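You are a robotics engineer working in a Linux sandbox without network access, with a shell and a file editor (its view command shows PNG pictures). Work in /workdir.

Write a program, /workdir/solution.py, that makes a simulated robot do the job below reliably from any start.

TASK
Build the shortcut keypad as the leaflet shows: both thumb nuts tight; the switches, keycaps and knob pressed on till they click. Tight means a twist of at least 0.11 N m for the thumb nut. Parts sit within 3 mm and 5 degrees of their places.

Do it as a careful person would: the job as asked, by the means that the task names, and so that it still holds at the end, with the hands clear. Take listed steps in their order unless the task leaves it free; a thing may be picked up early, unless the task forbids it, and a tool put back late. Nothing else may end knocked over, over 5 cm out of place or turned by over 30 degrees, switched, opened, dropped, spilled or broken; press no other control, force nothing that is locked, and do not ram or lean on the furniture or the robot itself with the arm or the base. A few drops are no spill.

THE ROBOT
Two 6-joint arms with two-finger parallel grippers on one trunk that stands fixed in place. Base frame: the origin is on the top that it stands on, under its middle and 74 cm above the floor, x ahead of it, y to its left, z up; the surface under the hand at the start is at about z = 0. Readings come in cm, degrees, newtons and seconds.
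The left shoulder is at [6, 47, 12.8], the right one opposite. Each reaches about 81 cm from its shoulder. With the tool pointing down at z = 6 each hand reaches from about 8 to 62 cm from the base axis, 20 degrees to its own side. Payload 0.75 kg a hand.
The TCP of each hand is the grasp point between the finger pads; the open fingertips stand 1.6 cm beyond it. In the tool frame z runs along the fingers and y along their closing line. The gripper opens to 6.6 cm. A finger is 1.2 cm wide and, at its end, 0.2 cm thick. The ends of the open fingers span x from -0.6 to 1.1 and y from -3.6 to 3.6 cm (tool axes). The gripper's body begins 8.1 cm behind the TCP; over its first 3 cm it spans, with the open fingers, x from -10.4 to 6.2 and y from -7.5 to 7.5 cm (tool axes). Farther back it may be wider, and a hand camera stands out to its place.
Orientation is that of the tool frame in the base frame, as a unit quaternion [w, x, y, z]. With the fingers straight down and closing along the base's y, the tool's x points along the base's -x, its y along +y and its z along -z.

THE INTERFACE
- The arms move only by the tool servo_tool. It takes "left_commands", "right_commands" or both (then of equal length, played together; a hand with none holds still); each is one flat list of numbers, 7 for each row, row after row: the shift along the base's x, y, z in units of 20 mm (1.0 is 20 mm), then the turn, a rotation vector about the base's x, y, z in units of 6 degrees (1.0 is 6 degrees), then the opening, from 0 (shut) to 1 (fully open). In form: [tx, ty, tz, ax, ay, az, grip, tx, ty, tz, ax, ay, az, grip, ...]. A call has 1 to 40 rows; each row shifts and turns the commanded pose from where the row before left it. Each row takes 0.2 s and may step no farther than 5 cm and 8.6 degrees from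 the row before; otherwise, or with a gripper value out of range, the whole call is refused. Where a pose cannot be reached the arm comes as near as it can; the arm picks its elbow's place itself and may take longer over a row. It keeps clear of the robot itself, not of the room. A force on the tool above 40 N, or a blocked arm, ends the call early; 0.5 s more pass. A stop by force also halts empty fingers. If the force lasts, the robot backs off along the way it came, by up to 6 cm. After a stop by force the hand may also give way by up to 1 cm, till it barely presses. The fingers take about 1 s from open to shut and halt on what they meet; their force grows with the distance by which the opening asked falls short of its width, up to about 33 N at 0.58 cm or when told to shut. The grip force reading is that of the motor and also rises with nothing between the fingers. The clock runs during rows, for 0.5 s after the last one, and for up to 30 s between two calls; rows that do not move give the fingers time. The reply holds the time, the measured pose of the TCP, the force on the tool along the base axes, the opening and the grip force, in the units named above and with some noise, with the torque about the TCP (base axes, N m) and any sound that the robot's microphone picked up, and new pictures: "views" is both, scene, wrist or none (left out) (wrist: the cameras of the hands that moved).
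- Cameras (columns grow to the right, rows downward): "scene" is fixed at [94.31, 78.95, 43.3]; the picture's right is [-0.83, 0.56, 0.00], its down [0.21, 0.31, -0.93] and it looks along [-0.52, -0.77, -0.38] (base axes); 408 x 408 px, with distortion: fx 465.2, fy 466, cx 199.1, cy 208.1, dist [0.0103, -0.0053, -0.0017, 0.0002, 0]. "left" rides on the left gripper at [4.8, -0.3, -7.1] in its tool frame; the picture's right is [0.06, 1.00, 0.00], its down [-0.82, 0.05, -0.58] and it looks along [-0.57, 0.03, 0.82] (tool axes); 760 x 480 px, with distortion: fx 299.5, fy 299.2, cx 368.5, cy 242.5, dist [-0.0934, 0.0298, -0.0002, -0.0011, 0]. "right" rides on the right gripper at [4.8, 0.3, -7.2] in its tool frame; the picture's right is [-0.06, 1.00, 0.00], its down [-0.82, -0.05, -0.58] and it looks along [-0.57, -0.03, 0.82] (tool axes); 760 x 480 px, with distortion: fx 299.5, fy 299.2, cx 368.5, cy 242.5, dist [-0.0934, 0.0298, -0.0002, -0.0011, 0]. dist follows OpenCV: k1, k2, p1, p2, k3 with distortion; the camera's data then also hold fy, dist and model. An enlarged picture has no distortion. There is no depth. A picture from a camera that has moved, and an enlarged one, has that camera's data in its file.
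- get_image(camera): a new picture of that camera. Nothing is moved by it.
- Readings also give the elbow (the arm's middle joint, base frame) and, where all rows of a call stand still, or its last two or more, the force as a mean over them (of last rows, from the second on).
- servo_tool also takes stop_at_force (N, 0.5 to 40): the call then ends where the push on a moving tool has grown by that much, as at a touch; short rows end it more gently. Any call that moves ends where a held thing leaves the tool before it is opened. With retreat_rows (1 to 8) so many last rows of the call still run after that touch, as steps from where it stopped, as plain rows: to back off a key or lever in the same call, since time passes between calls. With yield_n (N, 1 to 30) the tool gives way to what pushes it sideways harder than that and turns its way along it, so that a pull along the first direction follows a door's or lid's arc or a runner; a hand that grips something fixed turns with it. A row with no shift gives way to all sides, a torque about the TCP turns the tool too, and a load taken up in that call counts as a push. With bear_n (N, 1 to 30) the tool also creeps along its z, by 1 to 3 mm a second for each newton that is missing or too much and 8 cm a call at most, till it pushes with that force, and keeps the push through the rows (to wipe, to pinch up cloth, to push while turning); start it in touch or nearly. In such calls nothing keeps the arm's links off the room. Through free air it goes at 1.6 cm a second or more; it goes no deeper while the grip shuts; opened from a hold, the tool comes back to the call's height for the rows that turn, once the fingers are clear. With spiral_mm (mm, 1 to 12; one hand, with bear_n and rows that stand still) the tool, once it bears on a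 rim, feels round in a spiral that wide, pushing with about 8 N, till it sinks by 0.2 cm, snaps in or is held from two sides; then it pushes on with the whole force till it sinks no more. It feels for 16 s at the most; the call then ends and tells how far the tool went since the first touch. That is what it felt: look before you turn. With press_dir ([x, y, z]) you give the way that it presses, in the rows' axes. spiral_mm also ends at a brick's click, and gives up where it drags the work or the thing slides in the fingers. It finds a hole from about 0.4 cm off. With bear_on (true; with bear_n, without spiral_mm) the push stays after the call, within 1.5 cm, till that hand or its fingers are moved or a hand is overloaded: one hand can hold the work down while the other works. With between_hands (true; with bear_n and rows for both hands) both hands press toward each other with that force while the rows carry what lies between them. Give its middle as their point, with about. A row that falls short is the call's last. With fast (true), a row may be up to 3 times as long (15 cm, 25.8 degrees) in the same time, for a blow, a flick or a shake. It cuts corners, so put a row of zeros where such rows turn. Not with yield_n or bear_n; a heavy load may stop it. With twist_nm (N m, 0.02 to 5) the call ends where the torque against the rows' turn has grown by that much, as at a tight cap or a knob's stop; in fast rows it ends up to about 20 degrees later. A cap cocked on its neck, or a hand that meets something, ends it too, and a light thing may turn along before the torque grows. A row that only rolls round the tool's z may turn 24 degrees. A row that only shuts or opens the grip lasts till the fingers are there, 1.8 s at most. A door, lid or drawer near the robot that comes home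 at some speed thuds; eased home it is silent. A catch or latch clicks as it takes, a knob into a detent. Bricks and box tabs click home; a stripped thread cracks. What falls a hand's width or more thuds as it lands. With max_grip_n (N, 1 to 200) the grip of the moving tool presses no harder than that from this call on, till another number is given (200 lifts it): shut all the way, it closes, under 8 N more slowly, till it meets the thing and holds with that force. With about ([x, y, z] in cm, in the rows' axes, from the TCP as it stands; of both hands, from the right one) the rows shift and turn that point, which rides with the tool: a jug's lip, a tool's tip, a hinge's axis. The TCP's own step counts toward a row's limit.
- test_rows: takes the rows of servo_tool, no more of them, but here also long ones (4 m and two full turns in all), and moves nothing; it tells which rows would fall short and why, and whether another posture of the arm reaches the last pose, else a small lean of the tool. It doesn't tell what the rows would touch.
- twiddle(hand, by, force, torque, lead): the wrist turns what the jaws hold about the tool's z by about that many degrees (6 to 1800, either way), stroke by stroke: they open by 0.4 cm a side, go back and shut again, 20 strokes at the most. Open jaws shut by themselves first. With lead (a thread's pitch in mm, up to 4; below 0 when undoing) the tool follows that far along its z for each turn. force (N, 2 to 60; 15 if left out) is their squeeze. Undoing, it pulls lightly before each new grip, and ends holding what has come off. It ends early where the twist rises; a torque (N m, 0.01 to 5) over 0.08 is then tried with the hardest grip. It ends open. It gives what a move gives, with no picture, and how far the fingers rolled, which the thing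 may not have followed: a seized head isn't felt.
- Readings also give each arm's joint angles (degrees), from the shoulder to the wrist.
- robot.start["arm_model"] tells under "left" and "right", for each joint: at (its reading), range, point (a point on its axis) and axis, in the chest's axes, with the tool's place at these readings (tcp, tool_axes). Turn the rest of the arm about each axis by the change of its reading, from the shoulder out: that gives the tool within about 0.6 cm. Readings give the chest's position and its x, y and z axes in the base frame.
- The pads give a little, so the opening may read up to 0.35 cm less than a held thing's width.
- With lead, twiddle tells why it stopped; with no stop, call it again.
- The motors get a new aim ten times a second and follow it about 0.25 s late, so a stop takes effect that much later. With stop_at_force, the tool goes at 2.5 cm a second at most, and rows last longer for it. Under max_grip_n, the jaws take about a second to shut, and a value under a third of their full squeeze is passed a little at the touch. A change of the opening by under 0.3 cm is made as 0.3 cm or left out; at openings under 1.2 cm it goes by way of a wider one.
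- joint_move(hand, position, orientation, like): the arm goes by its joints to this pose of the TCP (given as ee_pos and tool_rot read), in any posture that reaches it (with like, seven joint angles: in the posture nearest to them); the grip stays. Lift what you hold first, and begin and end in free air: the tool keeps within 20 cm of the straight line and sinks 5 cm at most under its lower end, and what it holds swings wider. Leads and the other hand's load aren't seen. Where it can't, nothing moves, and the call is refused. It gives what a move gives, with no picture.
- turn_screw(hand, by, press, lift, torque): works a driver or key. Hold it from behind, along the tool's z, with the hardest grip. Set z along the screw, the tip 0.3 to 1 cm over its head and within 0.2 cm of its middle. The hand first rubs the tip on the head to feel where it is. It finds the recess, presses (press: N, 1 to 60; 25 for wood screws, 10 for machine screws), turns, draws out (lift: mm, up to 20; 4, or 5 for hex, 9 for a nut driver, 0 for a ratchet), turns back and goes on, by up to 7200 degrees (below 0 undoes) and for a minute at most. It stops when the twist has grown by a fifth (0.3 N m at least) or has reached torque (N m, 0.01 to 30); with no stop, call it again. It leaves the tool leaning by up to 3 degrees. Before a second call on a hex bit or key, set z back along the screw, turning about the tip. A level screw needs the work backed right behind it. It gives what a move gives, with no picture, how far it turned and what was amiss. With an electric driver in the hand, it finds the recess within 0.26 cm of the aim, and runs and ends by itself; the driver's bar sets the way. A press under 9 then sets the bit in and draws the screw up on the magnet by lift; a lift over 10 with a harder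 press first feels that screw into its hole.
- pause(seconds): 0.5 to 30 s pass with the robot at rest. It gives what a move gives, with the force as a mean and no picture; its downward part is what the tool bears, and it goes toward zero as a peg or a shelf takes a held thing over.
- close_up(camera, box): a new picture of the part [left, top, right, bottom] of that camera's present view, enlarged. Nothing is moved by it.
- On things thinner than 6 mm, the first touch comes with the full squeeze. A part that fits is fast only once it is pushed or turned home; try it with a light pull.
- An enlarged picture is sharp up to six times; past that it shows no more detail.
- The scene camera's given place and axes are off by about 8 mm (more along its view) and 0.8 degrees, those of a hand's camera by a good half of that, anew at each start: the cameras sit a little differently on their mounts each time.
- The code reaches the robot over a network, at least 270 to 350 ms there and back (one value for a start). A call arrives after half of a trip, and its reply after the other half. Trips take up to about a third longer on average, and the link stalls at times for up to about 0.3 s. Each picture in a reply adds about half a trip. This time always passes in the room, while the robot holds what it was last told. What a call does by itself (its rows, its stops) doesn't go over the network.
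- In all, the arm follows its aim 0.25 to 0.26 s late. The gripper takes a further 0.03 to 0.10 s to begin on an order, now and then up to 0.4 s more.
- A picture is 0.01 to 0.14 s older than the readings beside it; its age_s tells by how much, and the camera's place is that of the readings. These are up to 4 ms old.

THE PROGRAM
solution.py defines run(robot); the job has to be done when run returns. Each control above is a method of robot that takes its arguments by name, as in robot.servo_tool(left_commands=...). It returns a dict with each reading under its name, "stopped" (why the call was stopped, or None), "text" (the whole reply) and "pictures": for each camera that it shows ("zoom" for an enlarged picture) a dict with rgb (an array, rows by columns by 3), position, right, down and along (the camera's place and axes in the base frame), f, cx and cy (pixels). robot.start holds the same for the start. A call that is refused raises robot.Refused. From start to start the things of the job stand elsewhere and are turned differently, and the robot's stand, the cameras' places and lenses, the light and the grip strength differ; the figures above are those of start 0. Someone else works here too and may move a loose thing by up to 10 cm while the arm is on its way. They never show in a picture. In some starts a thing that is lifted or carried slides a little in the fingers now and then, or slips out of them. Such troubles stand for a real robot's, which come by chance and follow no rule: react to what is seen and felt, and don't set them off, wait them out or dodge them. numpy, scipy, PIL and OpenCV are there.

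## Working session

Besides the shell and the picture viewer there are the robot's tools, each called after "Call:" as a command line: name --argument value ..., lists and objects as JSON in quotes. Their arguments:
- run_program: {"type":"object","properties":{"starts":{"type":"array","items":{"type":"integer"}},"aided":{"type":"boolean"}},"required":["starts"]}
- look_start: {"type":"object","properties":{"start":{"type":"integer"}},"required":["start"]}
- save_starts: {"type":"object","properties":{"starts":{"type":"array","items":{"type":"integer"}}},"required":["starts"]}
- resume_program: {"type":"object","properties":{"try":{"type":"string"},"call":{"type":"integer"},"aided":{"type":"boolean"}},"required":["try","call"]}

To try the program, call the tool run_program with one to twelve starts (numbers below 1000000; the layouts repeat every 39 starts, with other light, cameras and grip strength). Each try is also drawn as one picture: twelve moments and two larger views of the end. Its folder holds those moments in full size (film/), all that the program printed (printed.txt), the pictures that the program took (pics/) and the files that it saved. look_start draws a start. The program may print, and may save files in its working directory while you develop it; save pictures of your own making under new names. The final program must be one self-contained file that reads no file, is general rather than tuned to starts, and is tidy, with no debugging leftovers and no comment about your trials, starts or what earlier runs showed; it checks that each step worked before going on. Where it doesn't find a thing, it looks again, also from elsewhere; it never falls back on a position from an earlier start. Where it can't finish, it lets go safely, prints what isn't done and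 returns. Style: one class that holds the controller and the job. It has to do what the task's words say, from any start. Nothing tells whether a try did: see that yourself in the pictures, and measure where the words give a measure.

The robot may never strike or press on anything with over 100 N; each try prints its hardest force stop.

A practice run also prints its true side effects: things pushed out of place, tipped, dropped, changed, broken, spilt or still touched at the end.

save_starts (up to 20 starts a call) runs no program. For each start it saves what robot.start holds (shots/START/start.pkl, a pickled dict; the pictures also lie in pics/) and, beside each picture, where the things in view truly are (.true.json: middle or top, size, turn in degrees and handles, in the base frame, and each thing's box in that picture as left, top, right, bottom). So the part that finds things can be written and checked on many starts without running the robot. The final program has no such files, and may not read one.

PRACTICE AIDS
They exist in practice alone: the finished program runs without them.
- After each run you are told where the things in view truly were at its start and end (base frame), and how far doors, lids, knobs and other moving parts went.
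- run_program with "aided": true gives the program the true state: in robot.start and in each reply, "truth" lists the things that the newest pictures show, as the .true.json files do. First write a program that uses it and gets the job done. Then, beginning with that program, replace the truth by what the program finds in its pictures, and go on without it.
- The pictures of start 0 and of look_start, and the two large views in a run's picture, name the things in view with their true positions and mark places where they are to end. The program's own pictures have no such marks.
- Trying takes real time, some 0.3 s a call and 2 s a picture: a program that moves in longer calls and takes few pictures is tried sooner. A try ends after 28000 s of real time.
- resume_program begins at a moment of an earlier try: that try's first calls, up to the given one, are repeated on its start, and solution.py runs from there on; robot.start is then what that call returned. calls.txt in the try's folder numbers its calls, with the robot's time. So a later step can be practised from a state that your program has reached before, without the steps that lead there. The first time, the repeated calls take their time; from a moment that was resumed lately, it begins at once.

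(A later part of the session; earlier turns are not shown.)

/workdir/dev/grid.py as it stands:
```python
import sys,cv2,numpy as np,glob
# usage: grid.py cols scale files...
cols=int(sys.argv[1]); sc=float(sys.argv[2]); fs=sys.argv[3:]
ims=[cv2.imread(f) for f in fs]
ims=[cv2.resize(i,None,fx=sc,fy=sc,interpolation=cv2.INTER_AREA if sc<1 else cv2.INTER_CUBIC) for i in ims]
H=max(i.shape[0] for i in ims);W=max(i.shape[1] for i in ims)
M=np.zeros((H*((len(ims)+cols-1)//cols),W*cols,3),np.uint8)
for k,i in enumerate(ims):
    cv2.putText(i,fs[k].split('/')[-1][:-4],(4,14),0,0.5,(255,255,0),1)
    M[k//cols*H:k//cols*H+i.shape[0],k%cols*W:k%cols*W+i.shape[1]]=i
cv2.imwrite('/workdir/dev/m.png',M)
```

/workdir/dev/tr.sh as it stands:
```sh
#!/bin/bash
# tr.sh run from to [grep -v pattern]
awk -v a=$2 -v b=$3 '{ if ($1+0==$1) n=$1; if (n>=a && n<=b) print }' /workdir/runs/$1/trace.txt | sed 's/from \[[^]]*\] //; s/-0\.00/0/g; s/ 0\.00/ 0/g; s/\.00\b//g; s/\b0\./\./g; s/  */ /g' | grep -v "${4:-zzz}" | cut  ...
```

```bash
cd /workdir; W=165 dev/tr.sh 040_start136 500 546 'level \[\|@\|choose_gr' | tail -52; cd dev; python3 grid.py 2 .8 ../runs/040_start136/v0{546,548,562,651}.jpg
```

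```text
 502 945.0 > roll 15 14.8 [35.43 -14.91 4.43 -1.88 .83 48.18] twist .022 F [-4.4, -5.0, 8.0] op 2.38 {(8.6, .5): np.float64(2188.7000000000003), (-8.6, .5): np.float
 503 946.1 > roll 15 15.1 [35.45 -14.92 4.42 -1.81 .82 33.01] twist .068 F [-3.7, -5.2, 9.4] op 2.38 {(8.6, .5): np.float64(2188.7000000000003), (-8.6, .5): np.float
 504 947.2 > roll 15 15.0 [35.46 -14.94 4.41 -1.83 .84 17.93] twist .041 F [-3.4, -4.9, 8.9] op 2.38 {(8.6, .5): np.float64(2188.7000000000003), (-8.6, .5): np.float
 505 948.2 > roll 15 15.0 [35.47 -14.95 4.41 -1.95 .91 2.95] twist .019 F [-7.2, -8.4, 8.1] op 2.38 {(8.6, .5): np.float64(2188.7000000000003), (-8.6, .5): np.float6
 506 949.4 > roll 15 15.0 [35.47 -14.95 4.41 -2.05 .85 -11.99] twist .048 F [-2.5, -4.7, 10.0] op 2.38 {(8.6, .5): np.float64(2188.7000000000003), (-8.6, .5): np.flo
 507 950.6 > roll 15 15.0 [35.47 -14.97 4.40 -2.02 .85 -27.09] twist .060 F [-.6, -1.5, 13.3] op 2.38 {(8.6, .5): np.float64(2188.7000000000003), (-8.6, .5): np.floa
 508 951.5 > roll 15 14.6 [35.46 -14.98 4.40 -2.15 .83 -41.61] twist .072 F [-6.4, -8.3, 6.6] op 2.38 {(8.6, .5): np.float64(2188.7000000000003), (-8.6, .5): np.floa
 509 952.5 > roll 15 15.4 [35.45 -14.99 4.39 -2.07 .95 -57.01] twist .027 F [-2.2, -3.7, 12.0] op 2.38 {(8.6, .5): np.float64(2188.7000000000003), (-8.6, .5): np.flo
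 510 953.7 > roll 15 15.1 [35.44 -15 4.38 -2.09 .93 -72.17] twist .053 F [-.4, -3.1, 12.4] op 2.38 {(8.6, .5): np.float64(2188.7000000000003), (-8.6, .5): np.float64
 511 954.9 > roll 15 15.1 [35.42 -14.99 4.37 -2.10 .97 -87.34] twist .039 F [-1.2, -3.1, 10.1] op 2.38 {(8.6, .5): np.float64(2188.7000000000003), (-8.6, .5): np.flo
 512 955.9 > roll 15 14.8 [35.40 -14.99 4.35 -2.01 .99 -102.03] twist .034 F [-.5, -2.5, 11.3] op 2.38 {(8.6, .5): np.float64(2188.7000000000003), (-8.6, .5): np.flo
 513 957.2 stroke_for right (-8.60,.50) -> (137.41,240)
 514 959.3 > mv r [35.41 -14.96 4.90 -2.22 1.25 -102.37] err [.04 -.01 -.05 0 0 0] F [3.3, 3.9, -.4] sp 3.6
 515 962.1 > roll -240 -239.3 [35.39 -15.02 4.86 -2.35 1.42 136.88] twist -.019 F [-.7, -1.0, -2.6] op 3.58 {(8.6, .5): np.float64(2188.7000000000003), (-8.6, .5): n
 516 962.1 . fit case+plate+jaws [37.19 -6.58 .02 .01 -.02 81.70] share .95 n 140 
 518 966.6 > st r [35.39 -14.96 4.50 0 0 137.41] True (.3 -.9 1.4 .2) (.4 -.3 .8 .2) F [2.8, 1.5, -.2] sp 3.0
 519 968.0 clasp nut 2.22 F [-1.0, -.1, .0]
 520 970.0 > mv r [35.44 -15 4.38 -.80 .36 137.58] err [-.01 .02 .19 .04 .19 -.02] F [-6.9, -10.1, 3.9] sp 3.0
 520 970.0 snug_up right (-8.60,.50) 240
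 521 972.0 > mv r [35.43 -14.98 4.02 -2.09 1.19 137.56] err [0 .03 .53 .47 -.29 .12] F [-9.1, -9.6, 8.4] sp 2.9
 522 973.0 > roll 15 14.1 [35.43 -14.94 4.55 -1.99 1.17 123.65] twist .132 F [-9.2, -10.3, 7.8] op 2.22 {(8.6, .5): np.float64(2188.7000000000003), (-8.6, .5): np.fl
 523 974.1 > roll 4 3.9 [35.43 -14.94 4.54 -2.11 1.16 119.75] twist .187 F [-6.6, -6.5, 9.9] op 2.22 {(8.6, .5): np.float64(2188.7000000000003), (-8.6, .5): np.float
 524 975.1 > roll 4 3.9 [35.43 -14.94 4.54 -2.14 1.10 116] twist .280 F [-8.3, -8.6, 8.7] op 2.22 {(8.6, .5): np.float64(2188.7000000000003), (-8.6, .5): np.float64(
 526 978.9 > mv r [35.44 -14.92 8.13 -2.25 1.32 115.26] err [.01 .03 .07 .06 .09 .06] F [.0, -.1, -.9] sp 6.6
 527 978.9 . fit case+plate+jaws [36.94 -6.60 .02 .28 .05 82.23] share .93 n 177 
 528 978.9 . fit nut [35.27 -15.05 2.38 -.20 .05 82.23] share .99 n 156 
 528 978.9 is_seated right nut [-8.60 .50 0 0 0 0] 2.30 -> True
== state 528 before switch 5 t 978.9
 528 978.9 bring_case 3
 528 978.9 shift_case left [.86 0 2.09 0 20 0] (17, 4, 4) .30
 529 988.7 > mv r [42.33 -36 16.60 0 0 0] err [.02 .05 .37 .27 -.46 .17] F [-2.0, -.7, -1.1] sp 14.5
 530 994.1 > mv l [37.06 -5.79 10.09 -19.82 2.70 82.23] err [.09 .11 -.47 .46 .19 -.11] F [7.5, -10.4, 1.0] sp 1.0
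 531 994.1 . fit case+plate+jaws [37.15 -5.30 .07 .13 .14 85.19] share .99 n 251 
 532 997.7 > mv l [37.25 -4.47 6.09 -19.93 1.68 85.19] err [0 .21 .06 .02 .03 .33] F [-3.8, 5.8, -1.6] sp 3.2
 533 997.7 . fit case+plate+jaws [37.11 -5.29 -.01 -.13 .01 85.24] share .97 n 264 
 534 1000.4 > st l [37.18 -4.42 4.29 -19.93 1.66 85.24] True (-.4 -.3 -1.6 -.1) F [-.8, 1.5, -1.5] sp 3.6
 535 1002.6 > st l [37.18 -4.42 2.09 -19.93 1.66 85.24] True (-.7 .8 1.0 -.1) F [-.3, 1.2, .1] sp 3.0
 536 1004.5 clasp case 5.21 F [-5.7, 7.1, .6]
 536 1004.5 > st l [37.10 -4.35 2.52 -20.11 1.67 85.10] True F [-5.7, 7.1, .6] sp 3.2
 537 1006.5 > mv l [36.85 -4.55 2.52 -20.12 1.48 85.64] err [-.05 .03 -.29 .16 .11 .03] F [.3, -.2, -.9] sp 2.9 load z .01
 538 1008.7 > mv l [36.95 -1.57 2.52 -20.14 -1.16 93.14] err [-.26 -.09 -.30 .18 .05 -.29] F [-1.3, .0, -.8] sp 2.7 load z 0
 539 1011.1 > mv l [37.17 1.42 2.52 -20.14 -1.16 93.14] err [-.12 .06 -.28 .15 .11 -.14] F [2.3, -3.8, .1] sp 2.7 load z .02
 540 1013.3 > mv l [37.39 4.41 2.52 -20.14 -1.16 93.14] err [.08 0 -.24 .05 .25 -.01] F [.6, -.8, -1.9] sp 2.7 load z .06
 541 1015.7 > mv l [37.11 7.44 2.52 -20.14 -1.16 93.14] err [-.05 -.09 -.16 -.06 .07 .09] F [5.5, -6.2, -2.0] sp 2.0 load z .14
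 542 1018.1 > mv l [36.83 10.47 2.52 -20.14 -1.16 93.14] err [.10 .10 .20 .01 -.10 .29] F [-1.4, 1.9, -4.4] sp 1.4 load z .50
 542 1018.1 > st l [36.83 10.47 2.42 -20.14 -1.16 93.14] True F [-1.4, 1.9, -4.4] sp 1.3
 543 1020.1 > mv l [36.83 10.47 2.12 -20.14 -1.16 93.14] err [.08 .04 .15 -.14 -.27 .31] F [1.5, 2.7, 9.8] sp 1.1 load z .05
 543 1020.1 release left 6
 545 1025.0 > mv l [36.86 10.45 8.30 -20.36 -1.42 93.24] err [.11 .09 .69 -.72 -.46 -.10] F [-1.7, .8, -.8] sp 5.3
 546 1025.0 . fit case+plate+jaws [38.25 9.49 .36 -.13 -.08 97.77] share .74 n 191 
 546 1025.0 press_on switch -5.40
 546 1025.0 find_part left switch
```

View /workdir/dev/m.png

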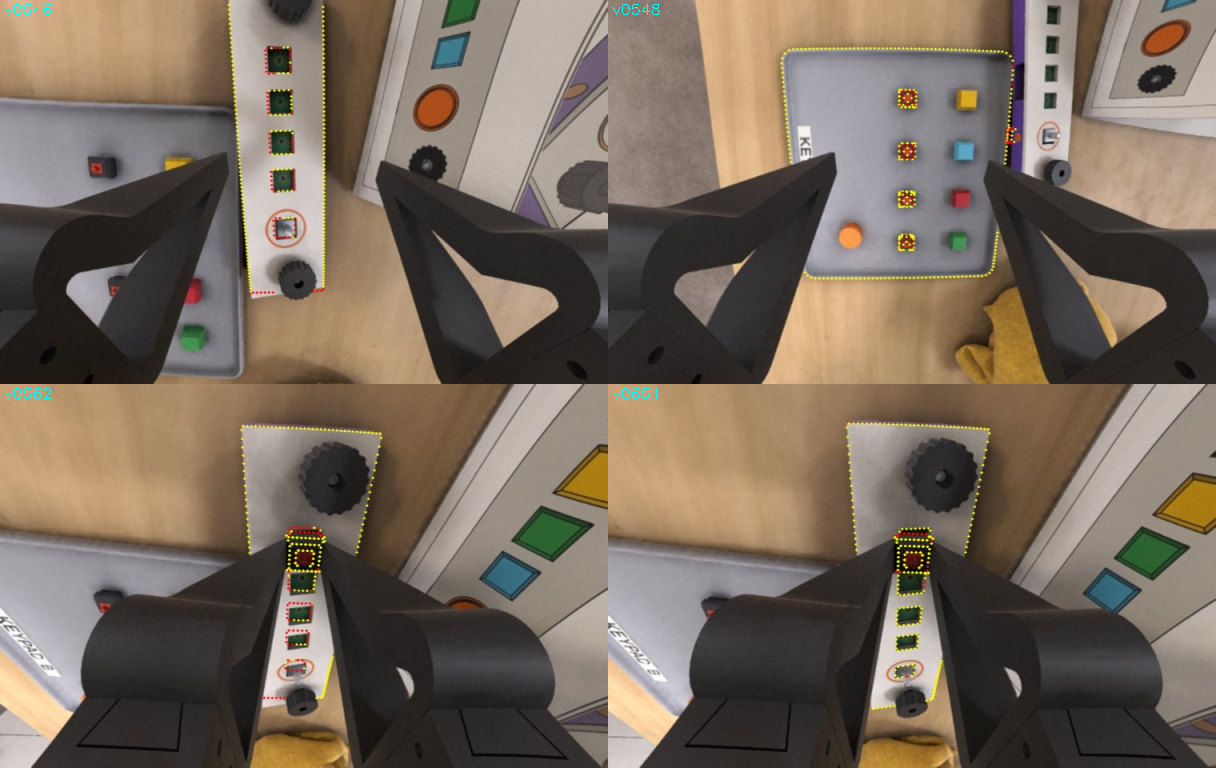

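```bash
cd /workdir; wc -l src/*.py; cat src/e_control.py
```

```text
   128 src/a_geometry.py
   122 src/b_shapes.py
   225 src/c_vision.py
    75 src/d_layout.py
    59 src/dev_hooks.py
   348 src/e_control.py
   773 src/f_job.py
   102 src/x_log.py
  1832 total
# ---------------------------------------------------------------- the controller and the job

PLAY = np.radians([0.17, 0.95, 0.35, 0.17, 0.2, 0.17])
SCATTER = np.r_[[0.04] * 3, np.radians([0.2] * 3)]
SETBACKS = (LookupError, RuntimeError, ValueError)
LAYING, KEYING = 0, 3  # stages of the work; the two between them are the nuts
LONG_TILTS, SMALL_TILTS = (15, 25), (0, 12, 25)
SWING = (38, 32, 22, 12, 2, -8, -18, -28, -38)
SWINGS = {0: SWING, 180: SWING[::-1]}  # by the hand's facing: the tilts that turn a part back
CARRY_HEIGHT, LOOKOUT_HEIGHT = 6.0, 15.0
THREAD_START, NUT_PITCH, FREE_RUN = 2.93, 0.1, 1850
FLUTE_ERRORS = (0.08, -0.11, 0)  # how much too high a nut seems at the small tilts, by the way that its flutes show
SEAT_TWIST, SNUG_TWIST = 0.13, 0.23  # N m as read, with the wrist's own friction
PROBES = [(0, 0), *circle(0.26, 0, sides=6)[[0, 3, 1, 4, 2, 5], :2], *circle(0.5, 0, sides=8)[[0, 3, 6, 1, 4, 7, 2, 5], :2]]
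NUDGES = np.vstack([np.outer((KEY_PITCH, -KEY_PITCH), np.eye(6)[0]),
                    np.random.default_rng(0).normal(size=(22, 6)) * (0.5, 0.3, 0.5, 0.03, 0.04, 0.02)])


def part_spec(title, width, pinch, seat, hover, probe=None, blocked=None, top=None, rest=TRAY_FLOOR, period=90, long=False, rests=()):
    """How a part is handled.

    The fingers close on width, with their tips at pinch over its underside. Its underside waits at hover over the
    bench, is lowered to probe, stays above blocked if it has missed, and ends at seat. A part that clicks is
    pressed at top. It lies at rest on its tray, and looks the same again when turned by period (0 if round).
    A small part that has fallen may lie tipped by one of the angles in rests.
    """
    return Record(**locals())


PARTS = dict(
    case=part_spec('case', 5.38, 0.7, 0, 0, rest=0, period=360, long=True),
    weight=part_spec('brass weight', 1.6, 0.45, 0.42, 1.3, period=180, long=True),
    board=part_spec('board', 4.26, -0.5, 1.6, 3.6, 2.55, 2.88, rest=1.32, period=360, long=True),
    plate=part_spec('switch plate', 5.39, -0.4, 1.8, 3.6, 2.55, 2.88, rest=1.2, period=360, long=True),
    nut=part_spec('thumb nut', 2.44, 0.42, PLATE_TOP, 3.6, 2.6, 3.08, period=0, rests=(90, 180)),
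    switch=part_spec('key switch', 1.56, 0.55, 1.82, 2.65, 1.8, 2.23, top=1.5, rests=(49, 90, 145)),
    knob=part_spec('knob', 2.38, 0.35, 2.6, 3.8, 3.0, 3.28, top=1.7, period=0, rests=(90, 180)),
    **{colour: part_spec(f'{colour} keycap', 1.77, 0.25, 2.98, 3.7, 2.85, 3.23, top=1.17, rests=(90, 113, 180)) for colour in KEYS})
TIPPED = {(name, angle): Record(**{**vars(part), 'period': part.period if angle == 180 else 360})
          for name, part in PARTS.items() for angle in part.rests}
PARTS.update(TIPPED)
SHAPES.update({(name, angle): tipped(FALLEN_SHAPES[name], angle) for name, angle in TIPPED})
STEPS = [('weight', 0, 0), ('board', 0, 0), ('plate', 0, 0), *(('nut', x, y) for x, y in STUDS),
         *(('switch', x, 0) for x in KEYS.values()), *((colour, x, 0) for colour, x in KEYS.items()), ('knob', DIAL, 0)]


def alone(name):
    return [(SHAPES[name], np.eye(4))]


def ways_to_lie(name, place, step):
    """(name, place) for a small part upright and tipped, turned in steps of so many degrees."""
    keys = [name, *((name, angle) for angle in PARTS[name].rests)]
    return [(key, place @ flat(yaw=yaw)) for key in keys for yaw in range(0, PARTS[key].period or 1, step)]


def is_part(view, name, found):
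    """Whether a fit shows this part and no shadow. A switch and a nut are both dark, but only the switch has a red middle."""
    if found.share < 0.6 or found.count < (45 if PARTS[name].long else 10):
        return False
    samples = found.samples
    inside, outside = (painted(view, samples, (samples.at + gap * samples.normal)[:, None]) for gap in (-2.5, 3))
    kind = name[0] if name in TIPPED else name
    if kind in ('switch', 'nut'):
        red = lookup(paint_map(view, 'red'), project(view, carry(found.pose, oblong(0.4, 0.4, 1.3)))[None]).mean() > 0.3
        return np.median((inside - outside)[~samples.crease]) > 0.5 and (kind == 'switch' if red else name != 'switch')
    return name == 'plate' or inside.mean() > 0.55


def shows_underside(view, name, place):
    """Whether a flat-lying part has an edge round the middle of its upper face: a socket, or the nut's boss."""
    radii = np.arange(0.5, 0.95, 0.02) if name == 'nut' else np.arange(0.06, 0.56, 0.02)
    spokes = np.stack([circle(2 * radius, corners(SHAPES[name])[:, 2].max()) for radius in radii], 1)
    pixels = project(view, carry(inv(view.pose) @ place, spokes.reshape(-1, 3))).reshape(len(spokes), -1, 2)
    shade = np.log(lookup(cv2.GaussianBlur(view.rgb.mean(2), (0, 0), 1.5), pixels) + 0.02)
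    return np.percentile(np.abs(shade[:, 3:] - shade[:, :-3]).max(1), 75) > 0.12


def shows_case(found):
    return found.count > 25 and found.share > (0.45 if found.count > 70 else 0.55)


class KeypadBuilder:
    def __init__(self, robot):
        self.robot, self.reply = robot, robot.start
        self.arms = {name: self.new_arm(name) for name in ('left', 'right')}
        self.left, self.right = self.arms.values()
        self.leaflet = flat(34, 21, 0, 90)  # a cautious stand-in till the leaflet has been seen
        self.case, self.case_lost, self.stage = None, False, None
        self.stray, self.stray_seen, self.clicked = None, False, False
        self.mounted, self.started, self.probes, self.shunned = [], {}, None, []
        self.upset, self.vacant, self.mirages = set(), [], []

    # ------------------------------------------------------------ readings

    def new_arm(self, name):
        shoulder = np.add(self.reply['chest position'], self.reply['arm_model'][name]['point'][1])
        arm = Record(name=name, shoulder=shoulder, side=np.sign(shoulder[1]), grip=1.0, twist=np.zeros(3), lift=0.0,
                     seen_from=None, load=None, tray=None, parked=False,
                     play=np.r_[PLAY, np.zeros(6)], doubt=np.diag(np.r_[PLAY / 3, np.radians([0.1] * 6), [0] * 6] ** 2))
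        self.forget_aim(arm, 0.2)
        view = view_of(self.reply['pictures'][name])
        arm.camera = Record(lens=view.lens, dist=view.dist, size=view.size)
        arm.eye = self.find_fingers(view, inv(view.pose) @ self.read(arm), self.opening(arm))
        return arm

    def call(self, control, **arguments):
        try:
            reply = getattr(self.robot, control)(**arguments)
        except self.robot.Refused as refusal:
            for arm in self.arms.values():
                self.forget_aim(arm)
            raise RuntimeError(f'a call was refused ({refusal})') from refusal
        self.clicked |= any(sound in str(reply.get('heard')) for sound in ('snap', 'click'))
        self.reply = {**self.reply, **reply}
        return self.reply

    def read(self, arm):
        w, x, y, z = self.reply[arm.name + '_tool_rot']
        return pose(self.reply[arm.name + '_ee_pos'], Rotation.from_quat([x, y, z, w]).as_matrix())

    def opening(self, arm):
        return self.reply[arm.name + '_opening']

    @staticmethod
    def heading(arm, frame):
        x, y, _ = frame[:3, 3] - arm.shoulder
        return np.degrees(np.arctan2(y, x))

    def corrected(self, arm, frame, sense=1):
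        """Where the tool truly is at a reading (or, with sense -1, what is read at a true pose)."""
        twist = flat(yaw=self.heading(arm, frame))[:3, :3] @ arm.twist
        return pose(frame[:3, 3] + sense * arm.lift * UP, turn(sense * twist) @ frame[:3, :3])

    def tool(self, arm):
        return self.corrected(arm, self.read(arm))

    # ------------------------------------------------------------ moving

    def forget_aim(self, arm, shift=0.6):
        """The commanded pose is only known to lie near the reading; the next moves tell where."""
        arm.aim = self.read(arm)
        arm.doubt[12:], arm.doubt[:, 12:] = 0, 0
        arm.doubt[12:, 12:] = np.diag(np.r_[[shift] * 3, np.radians([1.0] * 3)] ** 2)

    def waypoints(self, arm, start, goal, pace):
        """Poses along the straight line, easing in and out, rolling the way that the wrist allows."""
        ends = []
        for frame in (start, goal):
            tilt = righting(-frame[:3, 2])
            heading = self.heading(arm, frame)
            ends.append(np.r_[frame[:3, 3], tilt, heading + wrap(yaw_of(turn(tilt) @ frame[:3, :3] @ DOWN) - heading)])
        change = ends[1] - ends[0]
        angle = np.hypot(np.degrees(norm(change[3:6])), change[6])
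        count = int(max(norm(change[:3]) / pace, angle / 7, 2 * norm(change[:3]) ** 0.5 - 1.5)) + 1
        speed = np.minimum(np.minimum(np.arange(1, count + 3), np.arange(count + 2, 0, -1)) ** 1.5, 4)
        states = ends[0] + (np.cumsum(speed) / speed.sum())[:, None] * change
        return [pose(state[:3], turn(-state[3:6]) @ facing(state[6])) for state in states]

    def send(self, arm, aims):
        """Plays a list of commanded poses, splitting steps that are too long."""
        rows = []
        for aim in aims:
            shift, twist = aim[:3, 3] - arm.aim[:3, 3], np.degrees(turn_of(aim[:3, :3] @ arm.aim[:3, :3].T))
            count = int(max(norm(shift) / 4.9, norm(twist) / 8.5)) + 1
            rows += [[*(shift / 2 / count), *(twist / 6 / count), arm.grip]] * count
            arm.aim = aim
        for first in range(0, len(rows), 40):
            if self.play_rows(arm, rows[first:first + 40]):
                self.forget_aim(arm)
                raise RuntimeError(f"the {arm.name} hand was stopped ({self.reply['stopped']})")
            if arm.load and not self.is_holding(arm):
                self.forget_aim(arm)
                raise RuntimeError(f'the {PARTS[arm.load.name].title} slipped out of the fingers')

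    def play_rows(self, arm, rows, **options):
        arm.parked = False
        return self.call('servo_tool', **{arm.name + '_commands': np.ravel(rows).tolist()}, **options)['stopped']

    def is_holding(self, arm):
        return abs(self.opening(arm) - PARTS[arm.load.name].width + 0.1) < 0.42

    def move(self, arm, *goals, pace=2.5, touching=False):
        """Moves the tool through these true poses, leading each joint by the play that its friction causes."""
        start = self.read(arm)
        first = joints = joints_for(arm.shoulder, start)
        sense, aims = np.zeros(6), []
        for goal in goals:
            goal = self.corrected(arm, goal, -1)
            for waypoint in self.waypoints(arm, start, goal, pace):
                wanted = joints_for(arm.shoulder, waypoint)
                sense = np.where(np.abs(wanted - joints) > 2e-5, np.sign(wanted - joints), sense)
                joints = wanted
                aims.append(chain(arm.shoulder, joints + sense * arm.play[:6] - arm.play[6:])[0])
            start = goal
        eased = aims[-1] if touching else chain(arm.shoulder, joints - arm.play[6:])[0]
        self.send(arm, aims + aims[-1:] * 2 + [eased])
        miss = between(start, self.read(arm))
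        if touching:
            return
        if norm(miss[:3]) > 3 or norm(miss[3:]) > 0.12:
            self.forget_aim(arm)
        else:
            self.learn_play(arm, first, sense, aims[-1])

    def relax(self, arm):
        """Aims the arm at where it stands, so that it stays there when it lets go of what it was pushing."""
        self.send(arm, [chain(arm.shoulder, joints_for(arm.shoulder, self.read(arm)) - arm.play[6:])[0]] * 2)

    def travel(self, arm, goal, height):
        """Moves to a pose, crossing with the fingertips at least so high."""
        start = self.tool(arm)
        ends = [raised(frame, max(height - carry(frame, UP * FINGERTIP)[2], 0)) for frame in (start, goal)]
        if norm((goal - start)[:2, 3]) < 1 and norm(between(start, goal)[3:]) < 0.1:
            ends = []
        self.move(arm, *(frame for frame, end in zip(ends, (start, goal)) if frame[2, 3] > end[2, 3] + 0.3), goal)

    def roll(self, arm, angle, step, lead=0.0, **options):
        """Turns the tool about its own axis, clockwise from above, sinking by lead for each turn. Gives the angle made."""
        count, axis, wrist = int(np.ceil(abs(angle) / step)), arm.aim[:3, 2], arm.name + '_joint angles'
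        before = self.reply[wrist][-1]
        row = [*(axis * lead * angle / 720 / count), *(axis * angle / 6 / count), arm.grip]
        stopped = self.play_rows(arm, [row] * count, **options)
        made = arm.side * (before - self.reply[wrist][-1])
        arm.aim = arm.aim @ flat(0, 0, lead * angle / 360, angle)
        if stopped:
            self.forget_aim(arm, 0.3)
        return made

    def learn_play(self, arm, before, sense, aim):
        """A Kalman filter on each joint's play and droop, and on the error of the commanded pose as reckoned."""
        tool = self.read(arm)
        joints = joints_for(arm.shoulder, tool)
        travel = np.degrees(norm((joints - before)[1:5]))
        drift = np.radians([0.003, 0.015, 0.008, 0.003, 0.003, 0.003, 0.008, 0.025, 0.02, 0.02, 0.02, 0.015])
        arm.doubt[:12, :12] += np.diag(drift ** 2) * (1 + travel)
        per_pose = inv(chain(arm.shoulder, joints)[1])
        moved = (sense != 0) & ((np.abs(joints - before) > np.radians(0.08)) | (PLAY < np.radians(0.25)))
        slopes = np.c_[-np.diag(sense), np.eye(6), per_pose[:, :3], per_pose[:, 3:] @ tool[:3, :3]][moved]
        surprise = (joints - joints_for(arm.shoulder, aim))[moved] - slopes[:, :12] @ arm.play
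        noise = (per_pose * SCATTER ** 2 @ per_pose.T + np.eye(6) * np.radians(0.07) ** 2)[np.ix_(moved, moved)]
        gain = arm.doubt @ slopes.T @ inv(slopes @ arm.doubt @ slopes.T + noise)
        change = gain @ surprise
        arm.doubt -= gain @ slopes @ arm.doubt
        arm.play += change[:12]
        arm.play[:6] = np.clip(arm.play[:6], PLAY / 3, PLAY * 2)
        arm.aim = pose(arm.aim[:3, 3] + change[12:15], arm.aim[:3, :3] @ turn(change[15:]))

    def settle(self, arm, goal, tolerance=0.1, tries=6, span=1.0, height=0.15):
        """Moves till the readings put the tool, and what reaches span from it, at the goal.

        The arm scatters by about half a millimetre, so a fine tolerance is met by trying again, ever more leniently.
        """
        for attempt in range(tries + 1):
            tool = self.tool(arm)
            miss = goal[:3, :3].T @ (carry(tool, UP * FINGERTIP) - carry(goal, UP * FINGERTIP))
            twist = turn_of(tool[:3, :3] @ goal[:3, :3].T)
            shift = goal[:3, :3] @ miss
            worst = max(np.hypot(norm(shift[:2]), 1.5 * span * twist[2]) / tolerance, abs(shift[2]) / height, norm(twist) / 0.02)
            if worst < 1 + (attempt / tries) ** 2:
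                return True
            if attempt < tries:
                kept = twist * (1, 1, 0) * min(1, 0.007 / (norm(twist[:2]) + 1e-9)) * (norm(shift) < 1.5)
                self.move(arm, pose(goal[:3, 3], turn(kept) @ goal[:3, :3]), pace=1.5)
        return False

    def set_opening(self, arm, width):
        arm.grip = float(np.clip(width / FULL_OPENING, 0, 1))
        self.send(arm, [arm.aim] * 2)

    def park(self, arm):
        if not arm.parked:
            self.travel(arm, pinching((42, 36 * arm.side, LOOKOUT_HEIGHT), 0), LOOKOUT_HEIGHT - 2)
            arm.parked = True

    def make_way_for(self, arm):
        self.park(self.left if arm is self.right else self.right)

    def spare(self, arm, tools):
        return leeway(arm.shoulder, self.leaflet, tools)

    # ------------------------------------------------------------ seeing

    @staticmethod
    def find_fingers(view, guess, opening):
        """The tool's pose in its camera's frame, from the fingers' outlines."""
        spread, fingers, fits = np.array([0.5, 0.5, 0.7, 0.4, 0.4, 0.4]), jaws(np.eye(4), opening), []
        for farther in np.arange(-3, 4) * 0.06:
            start = pose(guess[:3, 3] * (1 + farther), guess[:3, :3])
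            rough = fit(view, fingers, start, spread, search=36, reaches=(16, 12, 8, 5), prior=guess)
            fits.append(fit(view, fingers, rough.pose, spread, reaches=(5, 3, 2), prior=guess))
        return max(fits, key=lambda found: found.share).pose

    def look(self, arm, around=None, width=None):
        """A picture from a hand's camera, enlarged to a field so many cm wide around a point if one is given."""
        if around is None:
            view = view_of(self.call('get_image', camera=arm.name)['pictures'][arm.name])
        else:
            whole, size = arm.camera, arm.camera.size
            point = carry(arm.eye @ inv(self.tool(arm)), [around])
            half = size / 2 * np.clip(width * whole.lens[0, 0] / point[0, 2] / size[0], 0.2, 0.9)
            middle = np.clip(project(whole, point)[0], half, size - half)
            box = [int(value) for value in (*(middle - half), *(middle + half))]
            view = view_of(self.call('close_up', camera=arm.name, box=box)['pictures']['zoom'])
        view.arm, view.reading = arm, self.read(arm)
        view.blockers = jaws(arm.eye, self.opening(arm))
        view.pose = self.corrected(arm, view.reading) @ inv(arm.eye)
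        return view

    def level(self, view, group, guess, slack=1.0, others=()):
        """Fits a large thing that lies flat, and corrects the hand's tilt and height by it."""
        arm = view.arm
        doubt = 3.0
        if arm.seen_from is not None:
            change = between(arm.seen_from, view.reading)
            tilted = np.degrees(norm(arm.seen_from[:3, 2] - view.reading[:3, 2]))
            doubt = min(doubt, 0.3 + 0.03 * norm(change[:3]) + 0.05 * tilted + 0.3 * abs(change[5]))
        found = self.locate(view, group, guess, np.array([slack, slack, 0.25 * doubt, doubt, doubt, 4 * slack]), others, 24)
        found.levelled = found.share > 0.55 and found.count > 40
        if found.levelled and lean_of(found.place) > 1 + 2 * doubt:
            found.levelled, arm.seen_from = False, None  # the thing itself may be tilted; the next picture decides
        if found.levelled:
            tool = self.corrected(arm, view.reading)
            twist = turn(righting(found.place[:3, 2])) @ tool[:3, :3] @ view.reading[:3, :3].T
            arm.twist = flat(yaw=-self.heading(arm, tool))[:3, :3] @ turn_of(twist)
            arm.lift += guess[2, 3] - (self.corrected(arm, view.reading) @ inv(arm.eye) @ found.pose)[2, 3]
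            arm.seen_from = view.reading
            view.pose = self.corrected(arm, view.reading) @ inv(arm.eye)
            found.place = view.pose @ found.pose
        return found

    @staticmethod
    def locate(view, group, guess, spread, others=(), restarts=0):
        """Fits a group near its guessed place in the room, starting anew nearby while much of it is unconfirmed."""
        to_camera = inv(view.pose)
        start = to_camera @ guess
        search = np.clip(2 * max(spread[:3]) * view.lens[0, 0] / norm(start[:3, 3]), 6, 120)
        reaches = [reach for reach in (30, 20, 12, 8) if reach < 0.7 * search] + [5, 3, 2.5, 2]
        others = view.blockers + [(shape, to_camera @ place) for shape, place in others]
        found = fit(view, group, start, np.array(spread), others, search, reaches)
        for nudge in NUDGES[:restarts]:
            if 0.3 < found.share < 0.92:
                wider = np.maximum(spread, (1, 1, 0.5, 2, 2, 4))
                other = fit(view, group, stepped(found.pose, nudge), wider, others, 0, (8, 5, 3, 2.5, 2), start)
                found = other if other.count > 1.04 * found.count and other.share > found.share else found
        found.place = view.pose @ found.pose
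        return found
```

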